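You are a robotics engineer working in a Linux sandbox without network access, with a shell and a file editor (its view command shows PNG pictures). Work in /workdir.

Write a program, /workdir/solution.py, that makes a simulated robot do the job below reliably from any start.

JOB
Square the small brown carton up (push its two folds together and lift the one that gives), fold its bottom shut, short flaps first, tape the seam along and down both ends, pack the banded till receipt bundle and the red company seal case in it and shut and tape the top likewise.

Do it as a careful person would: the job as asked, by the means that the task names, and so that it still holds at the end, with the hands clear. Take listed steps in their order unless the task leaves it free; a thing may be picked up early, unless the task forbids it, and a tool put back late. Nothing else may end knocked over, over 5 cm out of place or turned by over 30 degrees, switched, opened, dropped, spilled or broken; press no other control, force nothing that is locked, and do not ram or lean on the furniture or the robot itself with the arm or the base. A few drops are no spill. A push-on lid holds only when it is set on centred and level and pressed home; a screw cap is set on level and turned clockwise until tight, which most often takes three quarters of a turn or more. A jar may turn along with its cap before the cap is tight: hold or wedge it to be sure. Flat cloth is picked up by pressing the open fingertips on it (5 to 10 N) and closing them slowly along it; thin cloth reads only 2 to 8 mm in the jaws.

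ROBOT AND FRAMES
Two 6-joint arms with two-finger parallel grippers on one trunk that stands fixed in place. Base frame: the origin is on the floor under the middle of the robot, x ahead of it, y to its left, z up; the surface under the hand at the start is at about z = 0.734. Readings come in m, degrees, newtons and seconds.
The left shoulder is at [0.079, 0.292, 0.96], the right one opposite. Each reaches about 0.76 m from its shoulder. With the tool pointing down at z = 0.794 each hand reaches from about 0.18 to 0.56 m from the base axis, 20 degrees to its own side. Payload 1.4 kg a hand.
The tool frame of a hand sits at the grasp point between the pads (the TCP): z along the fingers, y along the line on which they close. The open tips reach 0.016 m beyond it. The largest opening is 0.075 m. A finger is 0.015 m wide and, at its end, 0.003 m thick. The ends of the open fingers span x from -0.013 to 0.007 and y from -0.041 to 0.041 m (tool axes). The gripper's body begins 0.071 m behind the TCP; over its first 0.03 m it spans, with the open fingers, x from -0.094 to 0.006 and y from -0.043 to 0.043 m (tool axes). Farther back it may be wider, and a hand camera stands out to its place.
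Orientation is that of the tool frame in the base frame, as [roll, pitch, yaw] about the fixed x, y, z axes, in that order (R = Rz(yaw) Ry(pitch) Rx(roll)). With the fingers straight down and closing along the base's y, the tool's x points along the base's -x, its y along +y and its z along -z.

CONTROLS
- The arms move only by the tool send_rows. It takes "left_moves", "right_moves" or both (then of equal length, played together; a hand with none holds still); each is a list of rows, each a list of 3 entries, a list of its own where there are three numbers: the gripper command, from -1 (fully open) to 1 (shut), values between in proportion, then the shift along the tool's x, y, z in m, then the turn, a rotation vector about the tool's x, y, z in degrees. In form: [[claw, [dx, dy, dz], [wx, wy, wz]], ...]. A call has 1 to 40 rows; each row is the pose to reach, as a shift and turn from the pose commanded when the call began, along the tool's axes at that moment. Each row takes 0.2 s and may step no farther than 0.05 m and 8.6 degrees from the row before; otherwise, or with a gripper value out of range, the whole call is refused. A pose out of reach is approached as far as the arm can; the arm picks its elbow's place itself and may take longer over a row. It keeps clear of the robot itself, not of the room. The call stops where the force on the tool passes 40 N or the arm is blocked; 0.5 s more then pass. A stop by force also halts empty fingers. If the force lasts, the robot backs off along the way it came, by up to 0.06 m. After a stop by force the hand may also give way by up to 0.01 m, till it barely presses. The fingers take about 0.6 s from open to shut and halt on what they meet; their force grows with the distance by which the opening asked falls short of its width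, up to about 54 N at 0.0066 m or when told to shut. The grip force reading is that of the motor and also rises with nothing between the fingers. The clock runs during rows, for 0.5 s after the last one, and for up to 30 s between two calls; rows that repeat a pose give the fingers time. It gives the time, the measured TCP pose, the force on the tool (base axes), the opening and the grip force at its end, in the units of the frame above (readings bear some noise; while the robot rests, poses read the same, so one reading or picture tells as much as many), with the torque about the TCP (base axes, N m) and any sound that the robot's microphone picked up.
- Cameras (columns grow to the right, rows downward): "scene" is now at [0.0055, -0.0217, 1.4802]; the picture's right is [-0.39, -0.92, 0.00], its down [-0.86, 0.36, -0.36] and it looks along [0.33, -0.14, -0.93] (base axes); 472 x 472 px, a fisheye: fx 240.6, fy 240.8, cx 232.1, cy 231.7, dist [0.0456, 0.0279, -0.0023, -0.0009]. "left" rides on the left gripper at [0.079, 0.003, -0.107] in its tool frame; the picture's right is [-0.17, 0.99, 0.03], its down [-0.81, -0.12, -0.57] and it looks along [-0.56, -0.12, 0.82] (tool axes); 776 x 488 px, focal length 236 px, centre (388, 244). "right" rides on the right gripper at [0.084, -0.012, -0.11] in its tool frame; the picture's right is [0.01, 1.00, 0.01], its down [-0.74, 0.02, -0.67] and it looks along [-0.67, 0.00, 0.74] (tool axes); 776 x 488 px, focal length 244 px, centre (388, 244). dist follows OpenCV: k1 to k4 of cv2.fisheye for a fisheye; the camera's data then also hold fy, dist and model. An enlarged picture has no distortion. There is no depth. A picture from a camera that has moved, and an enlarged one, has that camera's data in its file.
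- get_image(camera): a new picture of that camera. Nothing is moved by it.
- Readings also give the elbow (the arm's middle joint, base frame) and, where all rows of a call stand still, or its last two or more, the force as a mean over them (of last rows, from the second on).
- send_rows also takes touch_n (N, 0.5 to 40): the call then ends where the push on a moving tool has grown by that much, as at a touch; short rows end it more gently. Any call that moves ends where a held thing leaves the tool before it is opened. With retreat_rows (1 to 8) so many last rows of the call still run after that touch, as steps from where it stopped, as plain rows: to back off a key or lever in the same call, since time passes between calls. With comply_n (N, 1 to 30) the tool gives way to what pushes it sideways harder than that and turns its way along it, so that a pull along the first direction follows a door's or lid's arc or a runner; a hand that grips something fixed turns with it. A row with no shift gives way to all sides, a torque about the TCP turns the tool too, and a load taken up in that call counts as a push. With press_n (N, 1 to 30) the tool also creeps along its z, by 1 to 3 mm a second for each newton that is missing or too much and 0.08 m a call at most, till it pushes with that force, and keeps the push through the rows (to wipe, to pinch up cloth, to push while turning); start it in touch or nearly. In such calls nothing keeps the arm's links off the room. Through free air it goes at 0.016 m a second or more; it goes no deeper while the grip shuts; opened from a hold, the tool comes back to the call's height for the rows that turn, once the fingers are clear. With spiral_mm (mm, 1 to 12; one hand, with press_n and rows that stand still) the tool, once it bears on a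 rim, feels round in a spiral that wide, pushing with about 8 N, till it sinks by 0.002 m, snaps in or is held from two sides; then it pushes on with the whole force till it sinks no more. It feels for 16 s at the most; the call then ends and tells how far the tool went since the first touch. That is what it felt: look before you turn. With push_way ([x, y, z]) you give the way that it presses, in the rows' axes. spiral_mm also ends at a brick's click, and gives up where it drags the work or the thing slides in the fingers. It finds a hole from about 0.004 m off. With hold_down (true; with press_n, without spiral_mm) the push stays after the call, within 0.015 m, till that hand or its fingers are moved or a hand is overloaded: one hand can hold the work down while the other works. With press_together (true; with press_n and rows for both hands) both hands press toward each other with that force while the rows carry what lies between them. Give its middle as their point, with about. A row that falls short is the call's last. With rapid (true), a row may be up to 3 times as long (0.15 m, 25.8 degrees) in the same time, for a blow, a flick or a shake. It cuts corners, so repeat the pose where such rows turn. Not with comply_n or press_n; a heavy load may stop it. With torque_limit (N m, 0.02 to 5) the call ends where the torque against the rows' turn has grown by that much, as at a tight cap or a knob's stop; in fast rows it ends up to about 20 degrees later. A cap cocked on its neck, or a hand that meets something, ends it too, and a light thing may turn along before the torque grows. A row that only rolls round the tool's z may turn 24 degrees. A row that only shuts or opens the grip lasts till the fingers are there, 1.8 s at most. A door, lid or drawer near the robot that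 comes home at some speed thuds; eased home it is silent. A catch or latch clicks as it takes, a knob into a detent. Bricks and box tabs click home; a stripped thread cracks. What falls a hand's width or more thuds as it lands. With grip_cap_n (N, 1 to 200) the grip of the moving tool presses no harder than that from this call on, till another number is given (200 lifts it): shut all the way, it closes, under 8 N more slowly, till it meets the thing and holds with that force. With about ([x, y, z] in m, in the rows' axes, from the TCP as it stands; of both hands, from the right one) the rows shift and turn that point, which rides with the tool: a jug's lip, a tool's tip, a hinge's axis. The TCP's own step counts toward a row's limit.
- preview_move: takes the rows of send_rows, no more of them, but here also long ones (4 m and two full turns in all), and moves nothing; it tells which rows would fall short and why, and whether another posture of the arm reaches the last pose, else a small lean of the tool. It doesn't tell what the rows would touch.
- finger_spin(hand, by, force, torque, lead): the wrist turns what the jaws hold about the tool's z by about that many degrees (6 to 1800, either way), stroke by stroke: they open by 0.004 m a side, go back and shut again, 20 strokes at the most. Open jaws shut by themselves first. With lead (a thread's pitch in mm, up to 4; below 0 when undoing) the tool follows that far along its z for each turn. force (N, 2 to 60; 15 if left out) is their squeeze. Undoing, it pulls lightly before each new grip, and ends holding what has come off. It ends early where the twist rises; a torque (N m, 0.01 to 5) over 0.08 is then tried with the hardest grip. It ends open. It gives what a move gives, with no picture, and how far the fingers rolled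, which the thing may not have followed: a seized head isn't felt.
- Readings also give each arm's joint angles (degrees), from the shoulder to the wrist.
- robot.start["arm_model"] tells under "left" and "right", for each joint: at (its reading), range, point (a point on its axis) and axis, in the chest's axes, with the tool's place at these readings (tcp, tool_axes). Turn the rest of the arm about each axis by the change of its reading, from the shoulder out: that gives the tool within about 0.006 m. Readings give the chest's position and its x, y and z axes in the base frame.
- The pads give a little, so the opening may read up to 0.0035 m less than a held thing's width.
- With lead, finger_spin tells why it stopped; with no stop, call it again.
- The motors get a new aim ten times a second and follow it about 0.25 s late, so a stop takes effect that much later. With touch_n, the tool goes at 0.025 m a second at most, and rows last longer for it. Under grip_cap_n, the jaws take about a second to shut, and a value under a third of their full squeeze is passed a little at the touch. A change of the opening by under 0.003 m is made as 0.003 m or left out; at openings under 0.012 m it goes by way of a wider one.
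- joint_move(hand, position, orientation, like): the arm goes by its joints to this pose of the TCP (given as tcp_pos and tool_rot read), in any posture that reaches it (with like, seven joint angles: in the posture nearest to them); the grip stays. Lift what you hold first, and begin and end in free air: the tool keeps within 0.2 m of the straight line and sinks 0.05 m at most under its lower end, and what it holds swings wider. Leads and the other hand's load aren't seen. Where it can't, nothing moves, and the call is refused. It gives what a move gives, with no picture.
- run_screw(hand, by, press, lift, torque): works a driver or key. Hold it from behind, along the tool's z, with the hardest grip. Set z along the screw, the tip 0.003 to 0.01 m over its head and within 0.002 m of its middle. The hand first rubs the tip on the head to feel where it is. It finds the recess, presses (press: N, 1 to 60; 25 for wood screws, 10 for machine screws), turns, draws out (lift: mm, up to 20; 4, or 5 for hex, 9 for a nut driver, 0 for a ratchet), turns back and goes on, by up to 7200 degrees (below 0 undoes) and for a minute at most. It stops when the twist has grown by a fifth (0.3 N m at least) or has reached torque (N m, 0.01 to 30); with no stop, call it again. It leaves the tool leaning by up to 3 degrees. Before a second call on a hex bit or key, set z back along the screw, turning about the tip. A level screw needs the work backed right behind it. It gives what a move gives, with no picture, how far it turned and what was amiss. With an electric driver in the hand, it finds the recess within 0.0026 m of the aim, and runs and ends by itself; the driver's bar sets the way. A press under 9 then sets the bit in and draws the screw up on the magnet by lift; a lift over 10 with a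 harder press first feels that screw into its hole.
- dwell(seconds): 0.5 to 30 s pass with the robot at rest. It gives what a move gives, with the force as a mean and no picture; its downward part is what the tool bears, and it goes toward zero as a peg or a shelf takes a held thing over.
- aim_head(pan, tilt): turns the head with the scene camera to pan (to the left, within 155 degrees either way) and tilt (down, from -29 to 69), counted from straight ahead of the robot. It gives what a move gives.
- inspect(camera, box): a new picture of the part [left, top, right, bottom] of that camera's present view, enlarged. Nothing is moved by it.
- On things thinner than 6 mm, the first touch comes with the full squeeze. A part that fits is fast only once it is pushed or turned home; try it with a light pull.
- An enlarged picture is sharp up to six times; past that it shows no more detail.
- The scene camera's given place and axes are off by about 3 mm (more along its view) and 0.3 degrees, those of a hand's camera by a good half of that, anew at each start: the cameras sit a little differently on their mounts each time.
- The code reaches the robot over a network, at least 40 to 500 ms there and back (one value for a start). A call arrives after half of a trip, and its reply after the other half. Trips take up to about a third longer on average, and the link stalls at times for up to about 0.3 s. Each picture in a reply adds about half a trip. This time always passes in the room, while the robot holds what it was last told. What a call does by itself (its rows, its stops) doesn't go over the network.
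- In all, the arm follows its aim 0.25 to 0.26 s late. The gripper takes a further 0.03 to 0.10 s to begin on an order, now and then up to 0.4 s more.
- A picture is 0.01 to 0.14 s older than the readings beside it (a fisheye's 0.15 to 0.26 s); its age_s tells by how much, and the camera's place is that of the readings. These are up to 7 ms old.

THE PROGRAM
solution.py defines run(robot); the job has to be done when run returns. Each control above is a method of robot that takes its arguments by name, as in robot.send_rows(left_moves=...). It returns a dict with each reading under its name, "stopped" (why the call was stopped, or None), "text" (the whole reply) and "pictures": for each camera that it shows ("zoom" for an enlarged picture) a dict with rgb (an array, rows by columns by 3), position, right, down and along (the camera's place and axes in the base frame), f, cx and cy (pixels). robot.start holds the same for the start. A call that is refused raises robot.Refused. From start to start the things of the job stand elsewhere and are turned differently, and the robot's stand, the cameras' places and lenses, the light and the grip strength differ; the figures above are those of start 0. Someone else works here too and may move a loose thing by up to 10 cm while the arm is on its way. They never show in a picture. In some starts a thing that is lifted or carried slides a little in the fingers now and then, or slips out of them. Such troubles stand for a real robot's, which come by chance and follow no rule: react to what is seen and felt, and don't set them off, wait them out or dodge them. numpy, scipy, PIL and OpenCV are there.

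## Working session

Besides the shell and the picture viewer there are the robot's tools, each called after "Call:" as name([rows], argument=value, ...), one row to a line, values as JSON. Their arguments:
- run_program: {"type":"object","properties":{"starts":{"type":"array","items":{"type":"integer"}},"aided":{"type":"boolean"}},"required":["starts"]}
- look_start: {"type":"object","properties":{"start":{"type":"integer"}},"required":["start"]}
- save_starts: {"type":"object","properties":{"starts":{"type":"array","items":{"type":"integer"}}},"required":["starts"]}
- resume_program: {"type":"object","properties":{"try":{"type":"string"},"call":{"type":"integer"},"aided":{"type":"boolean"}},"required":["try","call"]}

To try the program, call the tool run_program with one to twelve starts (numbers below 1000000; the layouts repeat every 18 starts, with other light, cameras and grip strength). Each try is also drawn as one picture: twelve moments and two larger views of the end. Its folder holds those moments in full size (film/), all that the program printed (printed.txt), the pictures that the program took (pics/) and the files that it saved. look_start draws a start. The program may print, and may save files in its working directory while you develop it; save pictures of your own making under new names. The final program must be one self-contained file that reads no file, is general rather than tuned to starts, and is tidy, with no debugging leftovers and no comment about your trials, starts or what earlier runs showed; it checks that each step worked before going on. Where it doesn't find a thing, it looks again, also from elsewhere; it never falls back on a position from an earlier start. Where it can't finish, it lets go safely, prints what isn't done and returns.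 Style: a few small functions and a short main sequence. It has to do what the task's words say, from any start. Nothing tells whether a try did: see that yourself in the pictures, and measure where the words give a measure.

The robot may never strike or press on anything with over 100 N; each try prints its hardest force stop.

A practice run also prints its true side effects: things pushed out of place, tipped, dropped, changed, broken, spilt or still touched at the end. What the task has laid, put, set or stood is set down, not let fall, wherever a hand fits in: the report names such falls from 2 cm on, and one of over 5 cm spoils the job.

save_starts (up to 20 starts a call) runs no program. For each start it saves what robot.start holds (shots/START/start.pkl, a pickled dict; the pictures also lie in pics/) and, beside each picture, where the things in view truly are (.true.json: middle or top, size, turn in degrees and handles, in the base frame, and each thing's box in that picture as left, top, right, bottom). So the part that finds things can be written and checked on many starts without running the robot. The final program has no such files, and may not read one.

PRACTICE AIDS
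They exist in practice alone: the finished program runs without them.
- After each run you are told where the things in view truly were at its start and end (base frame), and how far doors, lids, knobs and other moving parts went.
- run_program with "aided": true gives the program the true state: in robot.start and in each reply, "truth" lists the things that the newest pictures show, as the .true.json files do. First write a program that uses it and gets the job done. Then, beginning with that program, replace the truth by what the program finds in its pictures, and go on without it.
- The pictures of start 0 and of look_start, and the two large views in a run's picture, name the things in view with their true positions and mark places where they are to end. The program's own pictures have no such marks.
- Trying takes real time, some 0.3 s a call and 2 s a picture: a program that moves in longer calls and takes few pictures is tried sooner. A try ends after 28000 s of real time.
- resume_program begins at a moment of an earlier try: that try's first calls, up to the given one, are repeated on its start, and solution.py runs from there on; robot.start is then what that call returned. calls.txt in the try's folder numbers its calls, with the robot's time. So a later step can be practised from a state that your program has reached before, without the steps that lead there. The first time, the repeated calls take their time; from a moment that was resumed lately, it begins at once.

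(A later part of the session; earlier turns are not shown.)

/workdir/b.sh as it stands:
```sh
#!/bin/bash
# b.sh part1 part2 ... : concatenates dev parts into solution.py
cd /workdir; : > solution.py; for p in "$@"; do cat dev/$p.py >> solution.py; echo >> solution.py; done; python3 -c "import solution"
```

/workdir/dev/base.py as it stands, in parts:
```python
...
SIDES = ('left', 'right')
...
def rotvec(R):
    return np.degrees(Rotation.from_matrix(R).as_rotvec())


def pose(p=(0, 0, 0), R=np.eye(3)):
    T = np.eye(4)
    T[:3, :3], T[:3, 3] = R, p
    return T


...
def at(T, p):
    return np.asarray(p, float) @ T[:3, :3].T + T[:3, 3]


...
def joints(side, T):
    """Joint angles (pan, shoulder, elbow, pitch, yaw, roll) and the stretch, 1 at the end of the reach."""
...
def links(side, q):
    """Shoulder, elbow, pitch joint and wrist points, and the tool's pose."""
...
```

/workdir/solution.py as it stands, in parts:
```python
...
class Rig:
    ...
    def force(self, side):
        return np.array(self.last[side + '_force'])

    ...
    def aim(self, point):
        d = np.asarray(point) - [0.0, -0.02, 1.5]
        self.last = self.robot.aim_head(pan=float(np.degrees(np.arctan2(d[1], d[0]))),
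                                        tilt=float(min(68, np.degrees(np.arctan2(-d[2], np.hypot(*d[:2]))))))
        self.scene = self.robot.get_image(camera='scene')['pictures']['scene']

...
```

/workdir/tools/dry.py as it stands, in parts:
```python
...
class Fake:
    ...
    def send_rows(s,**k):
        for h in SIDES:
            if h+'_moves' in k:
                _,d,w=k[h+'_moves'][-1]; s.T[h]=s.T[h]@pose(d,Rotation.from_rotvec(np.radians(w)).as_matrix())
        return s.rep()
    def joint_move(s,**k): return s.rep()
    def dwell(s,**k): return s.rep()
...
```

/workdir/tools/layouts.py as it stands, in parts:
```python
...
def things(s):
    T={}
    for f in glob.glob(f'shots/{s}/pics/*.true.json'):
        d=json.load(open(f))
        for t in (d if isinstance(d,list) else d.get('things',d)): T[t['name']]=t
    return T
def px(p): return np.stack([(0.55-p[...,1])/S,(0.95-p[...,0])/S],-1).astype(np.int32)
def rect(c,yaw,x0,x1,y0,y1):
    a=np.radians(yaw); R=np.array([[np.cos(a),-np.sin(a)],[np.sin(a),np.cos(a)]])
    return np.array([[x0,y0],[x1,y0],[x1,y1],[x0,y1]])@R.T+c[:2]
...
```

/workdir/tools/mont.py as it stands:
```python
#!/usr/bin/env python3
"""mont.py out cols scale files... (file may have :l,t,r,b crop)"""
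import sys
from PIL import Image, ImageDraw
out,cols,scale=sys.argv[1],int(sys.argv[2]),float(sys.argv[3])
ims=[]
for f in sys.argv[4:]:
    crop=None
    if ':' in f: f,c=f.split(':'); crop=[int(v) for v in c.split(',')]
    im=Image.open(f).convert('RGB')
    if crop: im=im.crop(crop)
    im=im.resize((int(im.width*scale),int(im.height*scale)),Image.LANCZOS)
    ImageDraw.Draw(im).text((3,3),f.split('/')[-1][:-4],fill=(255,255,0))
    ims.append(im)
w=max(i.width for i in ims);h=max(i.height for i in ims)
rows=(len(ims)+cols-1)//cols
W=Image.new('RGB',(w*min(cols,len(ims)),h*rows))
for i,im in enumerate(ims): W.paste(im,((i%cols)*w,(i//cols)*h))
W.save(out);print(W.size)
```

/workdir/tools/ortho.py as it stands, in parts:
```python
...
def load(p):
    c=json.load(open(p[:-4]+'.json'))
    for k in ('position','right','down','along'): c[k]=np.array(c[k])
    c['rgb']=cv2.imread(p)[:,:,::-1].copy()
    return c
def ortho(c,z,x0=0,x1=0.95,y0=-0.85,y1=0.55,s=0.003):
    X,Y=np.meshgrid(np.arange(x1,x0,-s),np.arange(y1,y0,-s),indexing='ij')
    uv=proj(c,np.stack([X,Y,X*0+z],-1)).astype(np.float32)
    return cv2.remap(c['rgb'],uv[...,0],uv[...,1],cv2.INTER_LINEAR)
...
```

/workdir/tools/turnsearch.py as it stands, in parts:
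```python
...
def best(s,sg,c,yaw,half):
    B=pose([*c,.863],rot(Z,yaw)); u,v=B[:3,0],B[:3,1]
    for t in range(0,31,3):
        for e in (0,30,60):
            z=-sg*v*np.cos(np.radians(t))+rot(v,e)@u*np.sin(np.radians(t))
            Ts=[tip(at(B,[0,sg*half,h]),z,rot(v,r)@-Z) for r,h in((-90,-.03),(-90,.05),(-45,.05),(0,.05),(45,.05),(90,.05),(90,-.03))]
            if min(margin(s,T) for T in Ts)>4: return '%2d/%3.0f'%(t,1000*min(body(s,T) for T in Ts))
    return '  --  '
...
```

View /tmp/m.png

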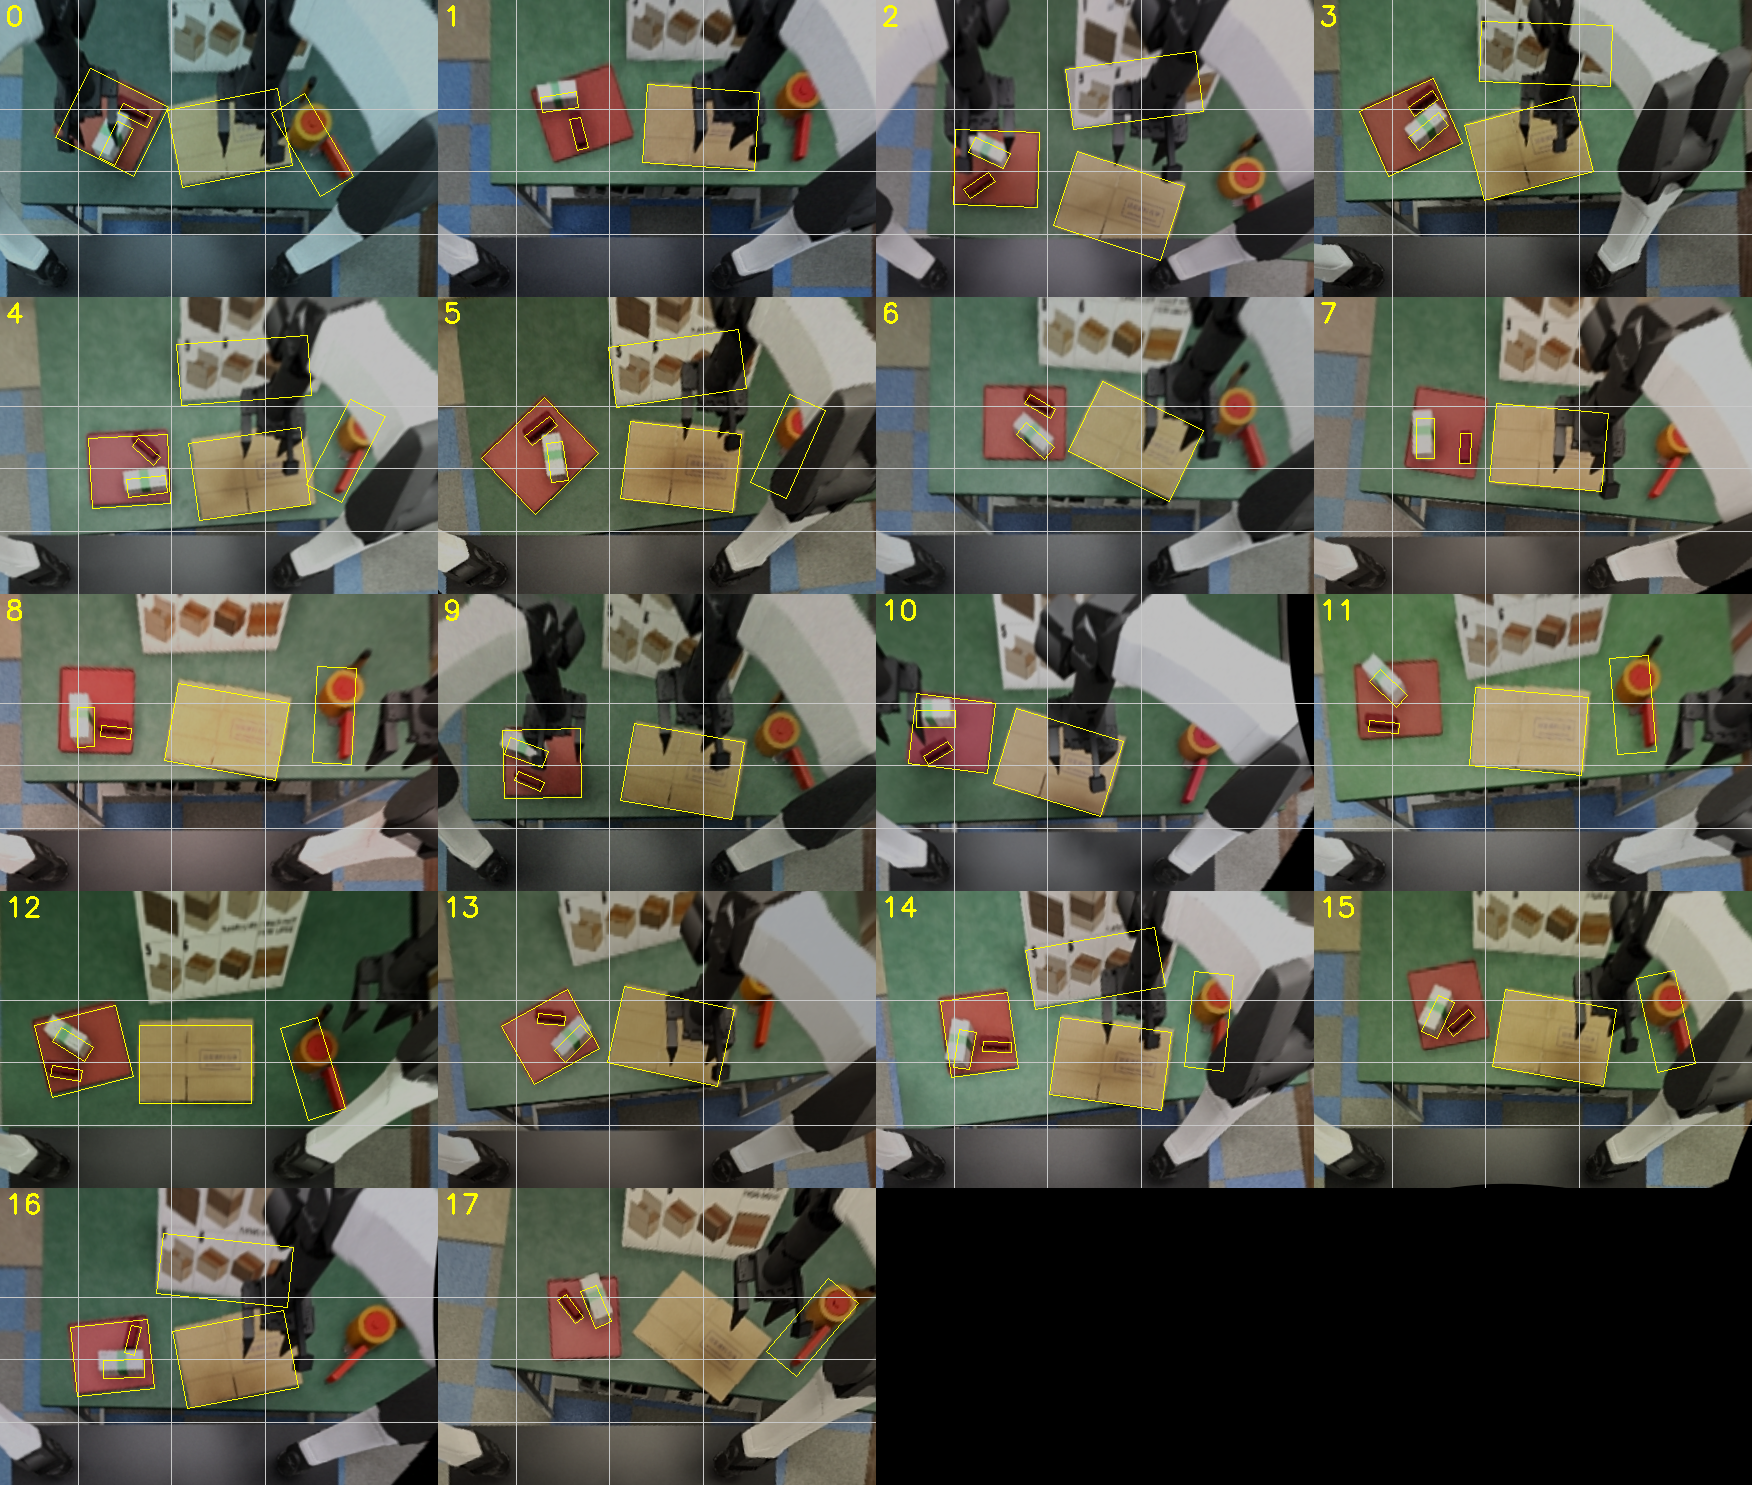

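```bash
cd /workdir && cat tools/pnp_flat.py tools/ortho.py; for r in runs/005_start* runs/006_start* runs/007_start*; do echo $r $(ls $r/pics | grep -c png) $(ls $r); done; cat runs/006_start12/pics/$(ls runs/006_start12/pics | grep right.json | head -1)
```

```text
import sys,pickle,glob; sys.path+=['tools','dev']
from ortho import *; from base import *
np.set_printoptions(precision=1,suppress=True,linewidth=200,formatter={'float':lambda x:'%5.1f'%x})
C=pose([0.3964,0.0003,0.736],rot(Z,-89.8))
V=[]
for u,z0,z1 in ((-0.102,0,0.008),(0.045,0.005,0.0128),(0.252,0.005,0.0128)):
    for v in (-0.1255,0.1255):
        for z in (z0,z1): V.append([u,v,z])
V=at(C,V)
def hulld(uv,P):
    h=cv2.convexHull(uv.astype(np.float32),returnPoints=False)[:,0]; a=uv[h]; b=np.roll(a,-1,0); n=(b-a)[:,::-1]*[1,-1]; n/=np.linalg.norm(n,axis=1)[:,None]+1e-9
    n*=np.sign(((a-uv.mean(0))*n).sum(1))[:,None]
    return (P@n.T-(a*n).sum(1)).max(1)
out={}
for run in ('007_start12','007_start30'):
  log=pickle.load(open(f'runs/{run}/log.pkl','rb'))
  pics=[p for s in ('right','left') for p in sorted(glob.glob(f'runs/{run}/pics/*{s}.png'))[1:]]
  res=[]
  for p,(s,q0,q1,rs) in zip(pics,log):
    c=load(p); T=rs[-1]['T']; im=cv2.GaussianBlur(c['rgb'],(3,3),0).astype(float)
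    r,gg,b=im[...,0],im[...,1],im[...,2]
    green=(gg>r*1.08)&(gg>b*1.03)&(gg>35)
    cart=((r>gg)&(gg>b*1.15)&(gg>r*0.68)&(b>0.35*r)).astype(np.uint8)
    hm=np.zeros(r.shape,np.uint8); cv2.fillConvexPoly(hm,cv2.convexHull(proj(c,V).astype(np.int32)),1)
    cart=cv2.morphologyEx(cart,cv2.MORPH_OPEN,np.ones((5,5)))
    n,lab=cv2.connectedComponents(cart); cart=(lab==np.bincount(lab[(hm>0)&(lab>0)]).argmax()).astype(np.uint8)
    e=(~green)&(cv2.dilate(green.astype(np.uint8),cv2.getStructuringElement(cv2.MORPH_CROSS,(3,3)))>0)&(cv2.dilate(cart,np.ones((5,5)))>0)
    P=np.argwhere(e)[:,::-1].astype(float)
    def cam(x):
        R=Rotation.from_rotvec(np.radians(x[3:])).as_matrix(); d=dict(c)
        d['position']=T[:3,3]+x[:3]/1000+R@(c['position']-T[:3,3])
        for k in ('right','down','along'): d[k]=R@c[k]
        return d
    f=least_squares(lambda x:np.r_[hulld(proj(cam(x),V),P),x*0.05],np.zeros(6),loss='soft_l1')
    f=least_squares(lambda x:np.r_[hulld(proj(cam(x),V),P),x*0.05],f.x,loss='cauchy')
    res.append((s,q0,q1,T,f.x))
    if len(res)%20<9 and len(res)%20>0: print(run[-2:],s[0],q1.round().astype(int),'base',f.x,'tool',T[:3,:3].T@f.x[:3],T[:3,:3].T@f.x[3:],'%.1f'%np.median(abs(f.fun)))
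  out[run]=res
  for side in SIDES:
    R=[r for r in res if r[0]==side]
    B=np.array([r[4] for r in R]);Tt=np.array([np.r_[r[3][:3,:3].T@r[4][:3],r[3][:3,:3].T@r[4][3:]] for r in R])
    print(side,'base',B.mean(0),B.std(0),'tool',Tt.mean(0),Tt.std(0))
pickle.dump(out,open('/tmp/pnp.pkl','wb'))
import json,numpy as np,cv2,sys
def proj(cam,P):
    d=np.asarray(P,float)-cam['position']
    x,y,z=d@cam['right'],d@cam['down'],d@cam['along']
    if cam.get('model')=='fisheye':
        r=np.hypot(x,y)+1e-12; th=np.arctan2(r,z); k=cam['dist']
        t=th*(1+k[0]*th**2+k[1]*th**4+k[2]*th**6+k[3]*th**8)
        return np.stack([cam['cx']+cam['f']*t*x/r,cam['cy']+cam['fy']*t*y/r],-1)
    return np.stack([cam['cx']+cam['f']*x/z,cam['cy']+cam['f']*y/z],-1)
def load(p):
    c=json.load(open(p[:-4]+'.json'))
    for k in ('position','right','down','along'): c[k]=np.array(c[k])
    c['rgb']=cv2.imread(p)[:,:,::-1].copy()
    return c
def ortho(c,z,x0=0,x1=0.95,y0=-0.85,y1=0.55,s=0.003):
    X,Y=np.meshgrid(np.arange(x1,x0,-s),np.arange(y1,y0,-s),indexing='ij')
    uv=proj(c,np.stack([X,Y,X*0+z],-1)).astype(np.float32)
    return cv2.remap(c['rgb'],uv[...,0],uv[...,1],cv2.INTER_LINEAR)
if __name__=='__main__':
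    ims=[]
    for s in range(18):
        o=ortho(load(f'shots/{s}/pics/000_scene.png'),0.735,s=0.0035)
        for x in np.arange(0.2,0.9,0.2): cv2.line(o,(0,int((0.95-x)/.0035)),(500,int((0.95-x)/.0035)),(255,255,255),1)
        for y in (-0.6,-0.3,0,0.3): cv2.line(o,(int((0.55-y)/.0035),0),(int((0.55-y)/.0035),400),(255,255,255),1)
        cv2.putText(o,str(s),(5,25),0,0.9,(255,255,0),2)
        ims.append(o)
    ims+= [ims[0]*0]*2
    cv2.imwrite('/tmp/m.png',np.vstack([np.hstack(ims[i:i+4]) for i in range(0,20,4)])[:,:,::-1])
runs/005_start12 8 calls.txt film film.png pics printed.txt solution.py
runs/005_start30 8 calls.txt film film.png pics printed.txt solution.py
runs/006_start12 52 calls.txt film film.png log.pkl pics printed.txt solution.py
runs/006_start30 52 calls.txt film film.png log.pkl pics printed.txt solution.py
runs/007_start12 45 calls.txt film film.png log.pkl pics printed.txt solution.py
runs/007_start30 45 calls.txt film film.png log.pkl pics printed.txt solution.py
{"position": [0.2866, -0.4461, 1.0572], "right": [-0.0689, 0.997, -0.0357], "down": [0.833, 0.0772, 0.5479], "along": [0.549, 0.008, -0.8358], "f": 213.6, "cx": 388.0, "cy": 244.0, "age_s": 0.032}
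```

```bash
cd /workdir && cat tools/kfit.py | head -40; python3 tools/pnp_flat.py | tail -3 | cut -c1-200; cat > tools/flexfit.py <<'EOF'
import sys,pickle; sys.path+=['dev']
from base import *
np.set_printoptions(precision=2,suppress=True,linewidth=200)
D=pickle.load(open('/tmp/pnp.pkl','rb'))
def grav(side,q):
    def U(q):
        (s,e,p,w),T=links(side,q)
        return 9.8*(1.0*(s+e)[2]/2+.4*e[2]+.6*(e+p)[2]/2+.45*p[2]+.4*w[2]+.75*at(T,[-.035,0,-.105])[2])
    return np.array([(U(q+d)-U(q-d))/np.radians(2) for d in np.eye(6)])
sets=[]
for run,res in D.items():
    for side in SIDES:
        R=[]
        for s,q0,q1,T,x in res:
            if s!=side: continue
            q=joints(s,T)[0]; TT=pose(T[:3,3]+x[:3]/1000,Rotation.from_rotvec(np.radians(x[3:])).as_matrix()@T[:3,:3])
            R.append((q,TT,grav(s,q),np.sign(q1-q0),joints(s,TT)[0]-q))
        sets.append((run,side,R))
for run,side,R in sets:
    dq=np.array([r[4] for r in R]); print(run,side,'median',np.median(dq,0),'mad',np.median(abs(dq-np.median(dq,0)),0)*1.48)
    for name,feat in (('const',None),('grav',lambda r:r[2]),('gsign',lambda r:np.tanh(r[2]/.05)),('dir',lambda r:r[3]),('q',lambda r:r[0]/100)):
        def f(x):
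            o=[]
            for r in R:
                T=links(side,r[0]+x[:6]+(x[6:12]*feat(r) if feat else 0))[1]
                o.append(np.r_[(at(T,[0,0,.1])-at(r[1],[0,0,.1]))*1000,rotvec(T[:3,:3]@r[1][:3,:3].T)*2])
            return np.r_[np.ravel(o),x*.01]
        s=least_squares(f,np.zeros(12),loss='soft_l1'); e=s.fun[:-12].reshape(-1,6)
        print('  ',name,s.x[:6],s.x[6:] if feat else '',np.median(abs(e),0)*1.48,round(s.cost))
EOF
python3 tools/flexfit.py
```

```text
from solution import *
import glob,sys
def jac(side,q):
    T=links(side,q)[1]; J=[]
    for i in range(6):
        d=np.zeros(6); d[i]=1e-3; U=links(side,q+d)[1]
        J.append(np.r_[U[:3,3]-T[:3,3],np.radians(rotvec(U[:3,:3]@T[:3,:3].T))]/np.radians(1e-3))
    return np.array(J).T
for f in sys.argv[1:]:
    for tag,s,qs,qr,F,M in pickle.load(open(f,'rb')):
        print(s[0],np.round(qr),np.round(qr-qs,1),np.round(jac(s,qr).T@np.r_[F,M],1))
30 l [-28  55  44  79 -32  28] base [  4.4  -0.4  -1.7   2.8  -0.2  -1.7] tool [ -2.5   4.0   0.7] [ -1.3   2.8   0.9] 0.6
left base [  4.4   0.5  -5.7   3.8  -0.0  -2.2] [  4.4   4.2   2.8   0.8   0.8   0.3] tool [  0.4   5.3   5.5  -1.0   1.6   2.4] [  3.5   4.4   2.7   2.3   2.4   0.9]
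right base [  1.1  -3.8  -5.4   1.7   1.3   1.8] [  8.2   5.3   5.9   1.5   1.2   0.9] tool [  0.5   1.6   4.6  -1.6   0.4  -1.5] [  9.4   6.4   4.7   1.5   2.2   0.6]
007_start12 left median [-0.45  2.48 -4.09  5.06  2.22  3.  ] mad [0.54 1.39 1.59 1.98 0.47 0.93]
   const [-0.02  1.68 -2.75  3.48  1.51  3.25]  [2.16 3.26 3.95 3.15 0.91 0.71] 157
   grav [-0.19  2.91 -3.91  3.02  2.22  3.12] [-0.    0.12 -0.14 -2.05  3.61  6.47] [2.09 1.61 2.25 1.88 1.07 0.83] 108
   gsign [-0.02  0.9  -1.51  2.48  1.76  3.32] [ 0.   -0.9   1.39 -1.16  0.41  0.33] [1.74 3.43 4.13 2.92 1.21 0.79] 145
   dir [-0.02  1.92 -3.14  3.73  1.56  3.23] [-0.18 -0.23 -0.04 -0.34 -0.03 -0.15] [2.13 2.32 3.26 2.94 0.98 0.79] 131
   q [-0.37  2.94 -1.77  5.36  2.12  3.07] [-0.61 -3.43 -1.75 -3.6   2.11 -0.19] [1.32 1.74 1.92 2.41 1.56 0.83] 101
007_start12 right median [-1.46  1.8  -0.96  0.95  2.73 -3.6 ] mad [0.75 0.65 1.26 1.03 0.22 0.59]
   const [-1.6   1.58 -0.68  0.94  2.87 -3.44]  [2.83 4.3  1.93 0.6  0.86 0.71] 110
   grav [-1.51  2.62 -3.18  0.82  2.57 -3.34] [ 0.    0.14 -0.58  0.52  1.28 -0.92] [3.5  3.56 1.15 0.78 1.28 0.73] 95
   gsign [-1.6   0.82 -0.37  0.92  2.73 -3.42] [-0.   -0.82  0.37 -0.13  0.2  -0.14] [3.06 4.2  1.77 0.75 0.98 0.69] 108
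   dir [-1.64  1.68 -0.8   0.98  2.93 -3.56] [-0.18 -0.25 -0.13 -0.17 -0.04 -0.12] [3.25 3.62 1.83 0.38 0.94 0.42] 100
   q [-1.38  2.22 -0.47  0.33  2.6  -3.55] [-1.36 -2.61 -0.19  0.99  1.31 -0.22] [3.63 2.78 1.1  0.93 1.23 0.57] 85
007_start30 left median [-0.69  2.9  -4.1   4.5   2.35  2.6 ] mad [0.78 1.06 1.69 1.28 0.81 1.23]
   const [-0.01  2.34 -2.94  3.31  1.55  3.29]  [3.03 5.59 3.95 2.33 1.31 0.76] 179
   grav [-0.26  3.93 -3.77  2.55  2.63  3.12] [ 0.    0.17 -0.11 -1.93  6.12  9.17] [1.84 1.32 2.18 2.24 1.43 1.  ] 106
   gsign [-0.18  1.22 -1.42  1.49  2.06  3.22] [ 0.   -1.27  1.54 -1.62  0.79  0.46] [2.26 2.53 4.19 2.82 1.38 0.79] 156
   dir [-0.14  2.54 -3.31  3.54  1.61  3.15] [-0.23 -0.23  0.04 -0.17  0.13 -0.12] [3.23 3.31 2.33 2.38 0.96 0.87] 141
   q [-0.99  3.71 -2.09  5.04  1.87  3.15] [-2.58 -3.66 -1.63 -3.54  1.68 -0.  ] [1.42 1.37 1.74 2.58 1.7  1.05] 102
007_start30 right median [-1.29  1.27 -0.32  0.27  2.63 -3.24] mad [0.96 1.29 2.43 1.56 0.52 0.83]
   const [-1.34  1.17 -0.22  0.7   2.69 -2.9 ]  [3.6  6.24 2.8  0.93 1.6  1.26] 218
   grav [-1.21  1.98 -5.14  0.57  2.13 -2.69] [  0.     0.12  -1.12   0.96   2.96 -11.77] [2.71 5.04 1.24 1.22 1.52 0.87] 190
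   gsign [-1.37  0.66 -0.17  0.7   2.37 -2.82] [-0.   -0.66  0.17 -0.13  0.55 -0.87] [4.26 5.78 2.72 1.07 1.21 0.72] 209
   dir [-1.3   1.15 -0.21  0.59  2.63 -2.91] [ 0.02 -0.29 -0.36 -0.4   0.15 -0.22] [2.99 6.29 1.75 0.66 1.31 0.79] 210
   q [-1.09  1.87  1.82  0.    2.43 -3.  ] [-1.63 -4.3  -1.62  0.83  1.33 -0.13] [3.86 4.27 1.02 1.09 1.65 0.79] 186
```

```bash
cd /workdir && cat > tools/cols.py <<'EOF'
import sys; sys.path+=['tools','dev']
from layouts import *
for s in range(18):
    c=load(f'shots/{s}/pics/000_scene.png'); o=ortho(c,.73,s=S); T=things(s); out=[]
    for n in ('small brown carton','outgoing goods tray','banded till receipt bundle'):
        if n not in T: out.append(None); continue
        t=T[n]; a,b=np.array(t['size'][:2])/2
        r=rect(t['centre'],t['yaw'],-.1,.05,-.12,.12) if 'carton' in n else rect(t['centre'],t['yaw'],-a,a,-b,b)
        m=np.zeros(o.shape[:2],np.uint8); cv2.fillPoly(m,[px(r)],1); out.append(np.percentile(o[m>0],75 if 'band' in n else 50,0).astype(int))
    f=o.reshape(-1,3).astype(float); g=f[(f[:,1]>1.15*f[:,0])&(f[:,1]>f[:,2])&(f[:,1]>40)&(f[:,1]<170)]
    a=c['rgb'].reshape(-1,3); k=a.min(1); w=np.median(a[k>np.percentile(k,95)],0)
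    print(s,*out,np.median(g,0).astype(int),'white',w.astype(int), T.get('outgoing goods tray',{}).get('size'),T.get('red company seal case',{}).get('size'),T.get('banded till receipt bundle',{}).get('size'))
EOF
python3 tools/cols.py; tools/mont.py /tmp/m.png 4 0.8 runs/005_start12/pics/*zoom.png runs/005_start30/pics/*zoom.png
```

```text
0 [191 202 156] [104  77  71] [165 198 195] [ 79 122 116] white [218 249 254] [0.278, 0.246, 0.013] [0.102, 0.036, 0.03] [0.131, 0.057, 0.044]
1 [212 183 139] None [196 214 198] [100 142 112] white [218 221 226] None [0.1, 0.036, 0.029] [0.116, 0.05, 0.041]
2 [197 168 127] [158  85  73] [247 244 239] [101 127 103] white [247 240 239] [0.269, 0.238, 0.012] [0.098, 0.035, 0.029] [0.122, 0.053, 0.04]
3 [203 180 114] [177  99  79] [235 240 230] [105 148 110] white [220 220 205] [0.258, 0.228, 0.012] [0.094, 0.034, 0.028] [0.124, 0.054, 0.041]
4 [210 184 130] [208 130 132] [252 254 251] [118 154 128] white [246 249 241] [0.253, 0.224, 0.012] [0.092, 0.033, 0.027] [0.127, 0.055, 0.04]
5 [214 177 112] [204 103  85] [253 252 233] [ 91 114  81] white [239 234 212] [0.281, 0.249, 0.013] [0.103, 0.037, 0.03] [0.124, 0.054, 0.043]
6 [220 201 147] None [233 238 235] [114 150 126] white [234 237 232] None [0.095, 0.034, 0.028] [0.118, 0.051, 0.04]
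7 [234 199 144] None [248 244 239] [109 142 108] white [247 241 231] None [0.095, 0.034, 0.028] [0.13, 0.056, 0.044]
8 [255 231 159] None [253 254 247] [127 150 121] white [255 252 241] None [0.096, 0.034, 0.028] [0.126, 0.055, 0.042]
9 [182 160 102] [124  62  51] [179 215 175] [ 91 118  89] white [225 222 209] [0.247, 0.218, 0.011] [0.09, 0.032, 0.027] [0.129, 0.056, 0.042]
10 [224 197 158] [187  94 105] [207 230 210] [ 92 127  96] white [254 254 255] [0.255, 0.226, 0.012] [0.093, 0.033, 0.027] [0.124, 0.054, 0.042]
11 [247 219 166] None [235 244 230] [112 155 101] white [239 241 234] None [0.096, 0.034, 0.028] [0.119, 0.051, 0.042]
12 [198 172 107] [160  76  56] [217 231 205] [61 99 65] white [225 231 205] [0.267, 0.236, 0.012] [0.097, 0.035, 0.029] [0.121, 0.052, 0.041]
13 [201 174 110] [200 109  95] [215 219 215] [109 133 102] white [211 211 197] [0.241, 0.213, 0.011] [0.088, 0.031, 0.026] [0.119, 0.052, 0.041]
14 [223 191 136] [220 114  98] [242 250 238] [116 161 129] white [244 235 229] [0.245, 0.217, 0.011] [0.09, 0.032, 0.026] [0.122, 0.053, 0.044]
15 [227 199 123] None [251 250 224] [105 140  95] white [242 238 210] None [0.092, 0.033, 0.027] [0.127, 0.055, 0.041]
16 [210 173 118] [206 107 111] [230 227 235] [ 84 121  96] white [241 235 240] [0.249, 0.22, 0.011] [0.091, 0.033, 0.027] [0.131, 0.057, 0.043]
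17 None None [242 235 211] [105 125  97] white [237 225 201] None [0.092, 0.033, 0.027] [0.126, 0.055, 0.04]
(1508, 754)
```

View /tmp/m.png

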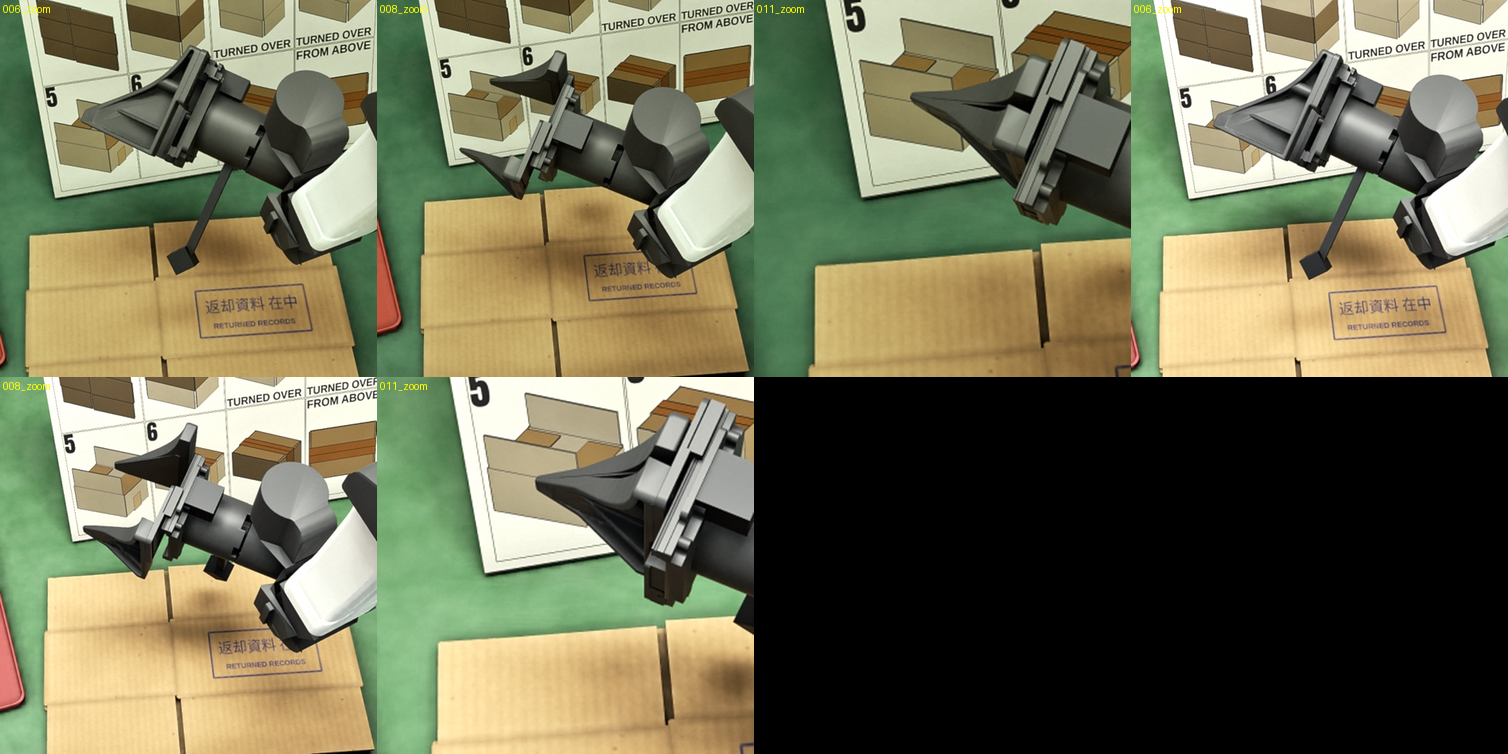

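```bash
cd /workdir && cat > dev/geo.py <<'EOF'
"""Erects a flat carton, tapes its bottom, packs two things into it and tapes its top."""
from itertools import product

import cv2
import numpy as np
from scipy.optimize import least_squares
from scipy.spatial.transform import Rotation

X, Y, Z = np.eye(3)
SIDES = ('left', 'right')
WIDE, TIP = 0.075, 0.016


class Trouble(Exception):
    """A step has not worked."""


# ---------------------------------------------------------------- poses

def unit(v):
    return np.asarray(v, float) / np.linalg.norm(v)


def rot(axis, deg):
    return cv2.Rodrigues(unit(axis) * np.radians(deg))[0]


def rotvec(R):
    return np.degrees(Rotation.from_matrix(R).as_rotvec())


def pose(p=(0, 0, 0), R=np.eye(3)):
    T = np.eye(4)
    T[:3, :3], T[:3, 3] = R, p
    return T


def nudge(d):
    """The pose of a shift in mm and a turn in degrees."""
    return pose(np.divide(d[:3], 1000), cv2.Rodrigues(np.radians(d[3:]))[0])


def axes(z, x):
    z = unit(z)
    x = unit(x - z * np.dot(x, z))
    return np.column_stack([x, np.cross(z, x), z])


def inv(T):
    return pose(-T[:3, :3].T @ T[:3, 3], T[:3, :3].T)


def at(T, p):
    return np.asarray(p, float) @ T[:3, :3].T + T[:3, 3]


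def shifted(T, d):
    return pose(T[:3, 3] + d, T[:3, :3])


def turned(T, point, axis, deg):
    R = rot(axis, deg)
    return pose(point + R @ (T[:3, 3] - point), R @ T[:3, :3])


def blend(A, B, t):
    turn = np.radians(rotvec(A[:3, :3].T @ B[:3, :3]))
    return pose(A[:3, 3] + t * (B[:3, 3] - A[:3, 3]), A[:3, :3] @ cv2.Rodrigues(t * turn)[0])


def gap(A, B):
    return np.linalg.norm(A[:3, 3] - B[:3, 3]), np.linalg.norm(rotvec(A[:3, :3].T @ B[:3, :3]))


def heading(v):
    return np.degrees(np.arctan2(v[1], v[0]))


# ---------------------------------------------------------------- arms

BASE = {'left': np.array([0.06, 0.3, 0.96]), 'right': np.array([0.06, -0.3, 0.96])}
LIMITS = np.array([[-148, 148], [-88, 118], [2, 175], [-88, 88], [-88, 88], [-118, 118]], float)
UPPER, FORE, BEND, WRIST, HAND = 0.264, 0.2523, 13.76, 0.074, np.array([0.0445, 0, 0.166])
STIFFNESS = np.array([80, 80, 80, 10, 10, 10])
LAG, SAG = np.array([0.45, 1.37, 0.98, 0.7, 1.0, 0.75]), np.array([0, 0.15, 0.15, 0.1, 0, 0])
PARKED = {'left': np.array([60, -10, 100, 80, 0, 0.]), 'right': np.array([-70, -10, 100, 80, 0, 0.])}


def joints(side, T):
    """Joint angles (pan, shoulder, elbow, pitch, yaw, roll) and the stretch, 1 at the end of the reach."""
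    R = T[:3, :3]
    w = T[:3, 3] - R @ HAND - BASE[side]
    pan = np.arctan2(w[1], w[0])
    out, across = np.array([np.cos(pan), np.sin(pan), 0]), np.array([-np.sin(pan), np.cos(pan), 0])
    pitch, yaw = np.arctan2(R[:, 2] @ out, R[2, 2]) % (2 * np.pi), np.arcsin(np.clip(R[:, 2] @ across, -1, 1))
    unrolled = out * np.cos(pitch) - Z * np.sin(pitch)
    roll = np.arctan2(-unrolled @ R[:, 1], unrolled @ R[:, 0])
    r, h = w @ out - 0.02 - WRIST * np.sin(pitch), w[2] - WRIST * np.cos(pitch)
    elbow = np.arccos(np.clip((r * r + h * h - UPPER ** 2 - FORE ** 2) / (2 * UPPER * FORE), -1, 1))
    shoulder = np.arctan2(r, h) - np.arctan2(FORE * np.sin(elbow), UPPER + FORE * np.cos(elbow))
    q = np.degrees([pan, shoulder, elbow, pitch - shoulder - elbow, yaw, roll]) + [0, 0, BEND, -BEND, 0, 0]
    return q, np.hypot(r, h) / (UPPER + FORE)


def tool(side, q):
    """The pose of the tool at these joint angles."""
    slopes = np.radians([q[1], q[1] + q[2] - BEND, q[1] + q[2] + q[3]])
    lengths, pan = np.array([UPPER, FORE, WRIST]), rot(Z, q[0])
    R = pan @ rot(Y, q[1] + q[2] + q[3]) @ rot(X, -q[4]) @ rot(Z, q[5])
    return pose(BASE[side] + pan @ [0.02 + lengths @ np.sin(slopes), 0, lengths @ np.cos(slopes)] + R @ HAND, R)


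def margin(side, T):
    """Degrees left to the nearest joint limit, or their like to the robot's own body; below 0 out of reach."""
    q, stretch = joints(side, T)
    x, _, z = at(T, [[0, 0, 0], [0.084, 0, -0.122], -HAND]).T
    body = (np.hypot(np.maximum(x - 0.14, 0), np.maximum(z - 0.9, 0)) - [0.05, 0.06, 0.11]).min()
    return min((q - LIMITS[:, 0]).min(), (LIMITS[:, 1] - q).min(), (0.99 - stretch) * 400, body * 400)


def loaded(side, T, force, point=(0, 0, TIP)):
    """The pose to ask for, so that the soft arm stands at T while this point of the tool pushes with the force."""
    q = joints(side, T)[0]
    lever = [(at(tool(side, q + d), point) - at(tool(side, q - d), point)) / np.radians(2) for d in np.eye(6)]
    return tool(side, q + np.degrees(np.dot(lever, force) / STIFFNESS))


def ease(side, way, enough=14):
    return min(enough, *(margin(side, T) for T in way))


def easiest(side, ways):
    """The first of the ways that lies well within reach, else the best."""
    return max(ways, key=lambda way: ease(side, way))


class Rig:
    """Both arms. Poses are true ones: the joints' zero errors, their friction and loads are made up for."""

    def __init__(self, robot):
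        self.robot, self.last, self.heard = robot, robot.dwell(seconds=0.5), ''
        self.zero = {s: np.zeros(6) for s in SIDES}
        self.lead = {s: np.zeros(6) for s in SIDES}
        self.jaws = {s: WIDE for s in SIDES}
        self.load = {s: None for s in SIDES}
        self.sent, self.goal = {}, {}
        for side in SIDES:
            self.restart(side)

    def reading(self, side):
        R = Rotation.from_euler('xyz', self.last[side + '_tool_rot'], degrees=True).as_matrix()
        return pose(self.last[side + '_tcp_pos'], R)

    def where(self, side):
        return tool(side, joints(side, self.reading(side))[0] + self.zero[side])

    def opening(self, side):
        return self.last[side + '_opening']

    def restart(self, side):
        """Makes the commanded pose a known one."""
        self.sent[side] = self.reading(side)
        try:
            self.last = self.robot.joint_move(hand=side, position=self.last[side + '_tcp_pos'],
                                              orientation=self.last[side + '_tool_rot'])
        except self.robot.Refused:
            pass
        self.goal[side], self.lead[side] = self.where(side), np.zeros(6)

    def row(self, side, T):
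        q = joints(side, T)[0]
        self.lead[side] = np.clip(self.lead[side] + 3 * (q - joints(side, self.goal[side])[0]), -LAG, LAG)
        self.goal[side] = T
        if self.load[side]:
            q = joints(side, loaded(side, T, *self.load[side]))[0]
        return tool(side, np.clip(q - self.zero[side] + self.lead[side] - SAG, *(LIMITS + [0.5, -0.5]).T))

    def send(self, aims):
        steps = {s: [inv(self.sent[s]) @ aim[s] for aim in aims] for s in aims[0]}
        rows = {s + '_moves': [[1 - 2 * self.jaws[s] / WIDE, D[:3, 3].tolist(), rotvec(D[:3, :3]).tolist()]
                               for D in steps[s]] for s in steps}
        self.last = self.robot.send_rows(**rows)
        self.sent.update(aims[-1])
        lines = self.last['text'].split('\n')
        self.heard += ' '.join(line for line in lines if line.startswith('heard'))
        trouble = self.last['stopped'] or next((line for line in lines if 'short by' in line), None)
        if trouble:
            for side in steps:
                self.restart(side)
            raise Trouble(trouble)

    def move(self, left=None, right=None, speed=0.15, spin=30):
        """Takes one hand or both through poses; lists of equal length are played together."""
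        ways = {s: list(np.reshape(w, (-1, 4, 4))) for s, w in zip(SIDES, (left, right)) if w is not None}
        ways = {s: [self.goal[s], *w, w[-1]] for s, w in ways.items()}
        aims = [{s: self.sent[s] for s in ways}]
        for i in range(min(map(len, ways.values())) - 1):
            count = int(np.max([np.divide(gap(*w[i:i + 2]), (speed / 5, spin / 5)) for w in ways.values()])) + 1
            for t in np.arange(1, count + 1) / count:
                old, new = aims[-1], {s: self.row(s, blend(*w[i:i + 2], t)) for s, w in ways.items()}
                parts = int(np.max([np.divide(gap(old[s], new[s]), (0.049, 8.4)) for s in ways])) + 1
                aims += [{s: blend(old[s], new[s], (k + 1) / parts) for s in ways} for k in range(parts)]
        for first in range(1, len(aims), 40):
            self.send(aims[first:first + 40])

    def swing(self, left=None, right=None):
        """Takes one hand or both to a pose by the joints."""
        ends = {s: (joints(s, self.goal[s])[0], joints(s, T)[0]) for s, T in zip(SIDES, (left, right)) if T is not None}
        self.move(**{s: [tool(s, q) for q in np.linspace(*ends[s], 9)[1:]] for s in ends}, speed=0.22, spin=40)

    def grip(self, **widths):
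        """Sets the jaws. Letting a thing go may end the call early, so it is then sent again."""
        self.jaws.update(widths)
        for _ in range(2):
            try:
                return self.send([{s: self.sent[s] for s in widths}] * 3)
            except Trouble:
                pass

    def park(self, *sides):
        self.swing(**{s: tool(s, PARKED[s]) for s in sides or SIDES})
EOF
cat > dev/eye.py <<'EOF'

# ---------------------------------------------------------------- shapes

LONG, SHORT, CARD, FLAP = 0.21, 0.15, 0.0037, 0.0755
HINGES = (0.0505, 0.0468, 0.0505, 0.0468)
UP, SHUT = (0, 0, 0, 0), (90, 90, 90, 90)


def block(corner, *edges):
    return corner + np.array(list(product((0, 1), repeat=3))) @ np.array(edges)


def carton_shape(skew=90, upper=UP, lower=UP):
    """Walls and flaps about the carton's middle: x runs along it, z toward the upper flaps."""
    across = rot(Z, skew) @ X * SHORT
    corners = [X * LONG * a / 2 + across * b / 2 for a, b in ((-1, -1), (1, -1), (1, 1), (-1, 1), (-1, -1))]
    pieces = []
    for a, b, hinge, *angles in zip(corners, corners[1:], HINGES, upper, lower):
        along = unit(b - a)
        out = np.cross(along, Z)
        pieces.append(block(a - Z * hinge, b - a, out * CARD, 2 * Z * hinge))
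        for end, angle in zip((1, -1), angles):
            R = rot(along, -end * angle)
            root = a + end * Z * hinge + along * 0.003 + (out - R @ out) * CARD / 2
            pieces.append(block(root, b - a - along * 0.006, R @ out * CARD, R @ Z * end * FLAP))
    return pieces


def lying(place, skew=90):
    """The pose of a carton that lies on a long wall at a place (x, y, table height, yaw)."""
    height = CARD + SHORT / 2 * np.sin(np.radians(skew))
    return pose(place[:3] + Z * height, rot(Z, place[3]) @ rot(X, 90))


def standing(place, height=0.0):
    return pose(place[:3] + Z * height, rot(Z, place[3]))


def placed(T, pieces):
    return [at(T, piece) for piece in pieces]


# ---------------------------------------------------------------- pictures

CELL = 0.004
GRID = np.stack(np.meshgrid(np.arange(0.0, 0.95, CELL), np.arange(-0.95, 0.65, CELL), indexing='ij'), -1)


def camera_pose(picture):
    return pose(picture['position'], np.column_stack([picture[k] for k in ('right', 'down', 'along')]))


def project(picture, points):
    x, y, z = np.moveaxis(at(inv(picture['pose']), points), -1, 0)
    scale = 1 / np.maximum(z, 0.01)
    if picture.get('model') == 'fisheye':
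        angle = np.arctan2(np.hypot(x, y), z)
        scale = angle * np.polyval([*picture['dist'][::-1], 1], angle ** 2) / (np.hypot(x, y) + 1e-9)
    return np.stack([picture['cx'] + picture['f'] * scale * x,
                     picture['cy'] + picture.get('fy', picture['f']) * scale * y], -1)


def sample(image, pixels):
    return cv2.remap(image, pixels.astype(np.float32), None, cv2.INTER_LINEAR)


def white_of(picture):
    pixels = picture['rgb'].reshape(-1, 3)
    least = pixels.min(1)
    return np.median(pixels[least >= np.percentile(least, 95)], 0)


def tints(picture):
    """Per pixel: how much redder than green, how much greener than blue, how bright."""
    rgb = cv2.GaussianBlur((picture['rgb'] / picture['white']).astype(np.float32), (0, 0), 0.7)
    r, g, b = np.moveaxis(np.log(rgb + 0.04), -1, 0)
    return r - g, g - b, rgb.mean(-1)


def all_of(*tests):
    return np.clip(0.5 + np.min(tests, 0) / 0.16, 0, 1)


def brown(picture):
    red, yellow, _ = tints(picture)
    return all_of(red + 0.05, yellow - 0.15, yellow - red + 0.1)


def green(picture):
    red, yellow, _ = tints(picture)
    return all_of(-red - 0.08, yellow + 0.05)


def silhouette(shape, pixel_sets):
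    mask = np.zeros(shape[:2], np.uint8)
    for pixels in pixel_sets:
        cv2.fillConvexPoly(mask, cv2.convexHull(np.round(pixels).astype(np.int32)), 1)
    return mask


def from_above(picture, image, level):
    return sample(image, project(picture, np.dstack([GRID, np.full(GRID.shape[:2], level)])))


def cells(points):
    return (points[..., :2] - GRID[0, 0])[..., ::-1] / CELL


def search(picture, colour, shape, guess, turns):
    """The place (x, y, table height, yaw, ...) anywhere on the table where the shape covers the colour best."""
    seen, eye, found = from_above(picture, colour(picture), guess[2]), picture['pose'][:3, 3], []
    for turn in turns:
        place = np.array(guess, float)
        place[3] += turn
        shadows = [cells(eye + (p - eye) * (guess[2] - eye[2]) / (p[:, 2:] - eye[2])) for p in shape(place)]
        corner = np.vstack(shadows).min(0) - 5
        mask = silhouette((np.vstack(shadows).max(0) - corner + 6).astype(int)[::-1], [s - corner for s in shadows])
        pattern = (2.0 * mask - cv2.dilate(mask, np.ones((9, 9)))).astype(np.float32)
        _, score, _, spot = cv2.minMaxLoc(cv2.matchTemplate(seen, pattern, cv2.TM_CCORR))
        place[:2] += (spot - corner)[::-1] * CELL * (eye[2] - np.vstack(shape(place))[:, 2].mean()) / (eye[2] - guess[2])
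        found.append((score / mask.sum(), place))
    return max(found, key=lambda f: f[0])
EOF
cat > tools/t1.py <<'EOF'
import sys; sys.path+=['tools']
from layouts import things,load
from solution import *
np.set_printoptions(precision=3,suppress=True)
for s in range(18):
    c=load(f'shots/{s}/pics/000_scene.png'); c['pose']=camera_pose(c); c['white']=white_of(c)
    sc,p=search(c,brown,lambda p:placed(lying(p,2),carton_shape(2)),[.4,-.1,.73,-90],range(-85,90,5))
    t=things(s).get('small brown carton')
    print(s,round(sc,2),p,t and (p[:3]-t['centre']-rot(Z,t['yaw'])@X*.075,t['yaw']))
EOF
./b.sh geo eye && PYTHONPATH=$PYTHONPATH:. python3 tools/t1.py; python3 -c "
import pickle
for s in range(18):
    d=pickle.load(open(f'/workdir/shots/{s}/start.pkl','rb')); print([round(d[k+'_tcp_pos'][2],2) for k in ('left','right')],end='')
print({k:(v if k!='rgb' else v.dtype) for k,v in d['pictures']['scene'].items()})"
```

```text
0 0.63 [  0.514  -0.18    0.73  -80.   ] (array([ 0.006,  0.005, -0.006]), -79.0)
1 0.68 [  0.541  -0.288   0.73  -95.   ] (array([0.   , 0.004, 0.002]), -94.0)
2 0.85 [   0.298   -0.228    0.73  -105.   ] (array([ 0.007,  0.   , -0.004]), -108.0)
3 0.82 [  0.475  -0.133   0.73  -75.   ] (array([0.   , 0.004, 0.006]), -75.0)
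4 0.85 [  0.385  -0.257   0.73  -85.   ] (array([ 0.002, -0.008, -0.012]), -82.0)
5 0.93 [  0.406  -0.229   0.73  -95.   ] (array([-0.001, -0.001, -0.007]), -97.0)
6 0.9 [   0.49    -0.278    0.73  -115.   ] (array([ 0.002,  0.004, -0.008]), -116.0)
7 0.75 [  0.462  -0.197   0.73  -95.   ] (array([-0.007,  0.005,  0.005]), -95.0)
8 0.89 [   0.519   -0.177    0.73  -100.   ] (array([ 0.01 ,  0.   , -0.005]), -100.0)
9 0.92 [   0.384   -0.232    0.73  -100.   ] (array([0.002, 0.001, 0.004]), -100.0)
10 0.62 [   0.404   -0.035    0.73  -110.   ] (array([-0.007, -0.002, -0.009]), -107.0)
11 0.92 [  0.517  -0.138   0.73  -95.   ] (array([ 0.008, -0.001, -0.009]), -95.0)
12 0.96 [  0.406  -0.078   0.73  -90.   ] (array([ 0.01 , -0.003, -0.008]), -90.0)
13 0.68 [   0.484   -0.193    0.73  -105.   ] (array([-0.001,  0.003, -0.01 ]), -102.0)
14 0.93 [   0.4    -0.2     0.73 -100.  ] (array([ 0.002,  0.001, -0.008]), -98.0)
15 0.93 [   0.48    -0.216    0.73  -100.   ] (array([-0.   ,  0.004, -0.002]), -100.0)
16 0.86 [  0.407  -0.203   0.73  -80.   ] (array([ 0.005,  0.   , -0.01 ]), -79.0)
17 0.91 [   0.468   -0.29     0.73  -130.   ] None
[0.94, 1.01][0.94, 0.99][1.0, 1.02][0.97, 0.93][1.01, 0.95][0.95, 0.97][0.99, 1.0][1.01, 1.01][0.98, 1.01][0.94, 1.02][1.0, 0.99][0.98, 1.0][1.02, 0.95][0.98, 0.98][1.0, 0.95][0.94, 0.94][0.95, 0.99][0.99, 0.94]{'position': array([0.0079, 0.015 , 1.4802]), 'right': array([ 0.2682, -0.9634,  0.    ]), 'down': array([-0.8979, -0.2499, -0.3624]), 'along': array([ 0.3491,  0.0972, -0.932 ]), 'f': 220.0, 'cx': 242.8, 'cy': 231.8, 'fy': 220.1, 'dist': array([ 0.0245,  0.029 , -0.0022, -0.0014]), 'model': 'fisheye', 'age_s': 0.171, 'rgb': dtype('uint8')}
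```

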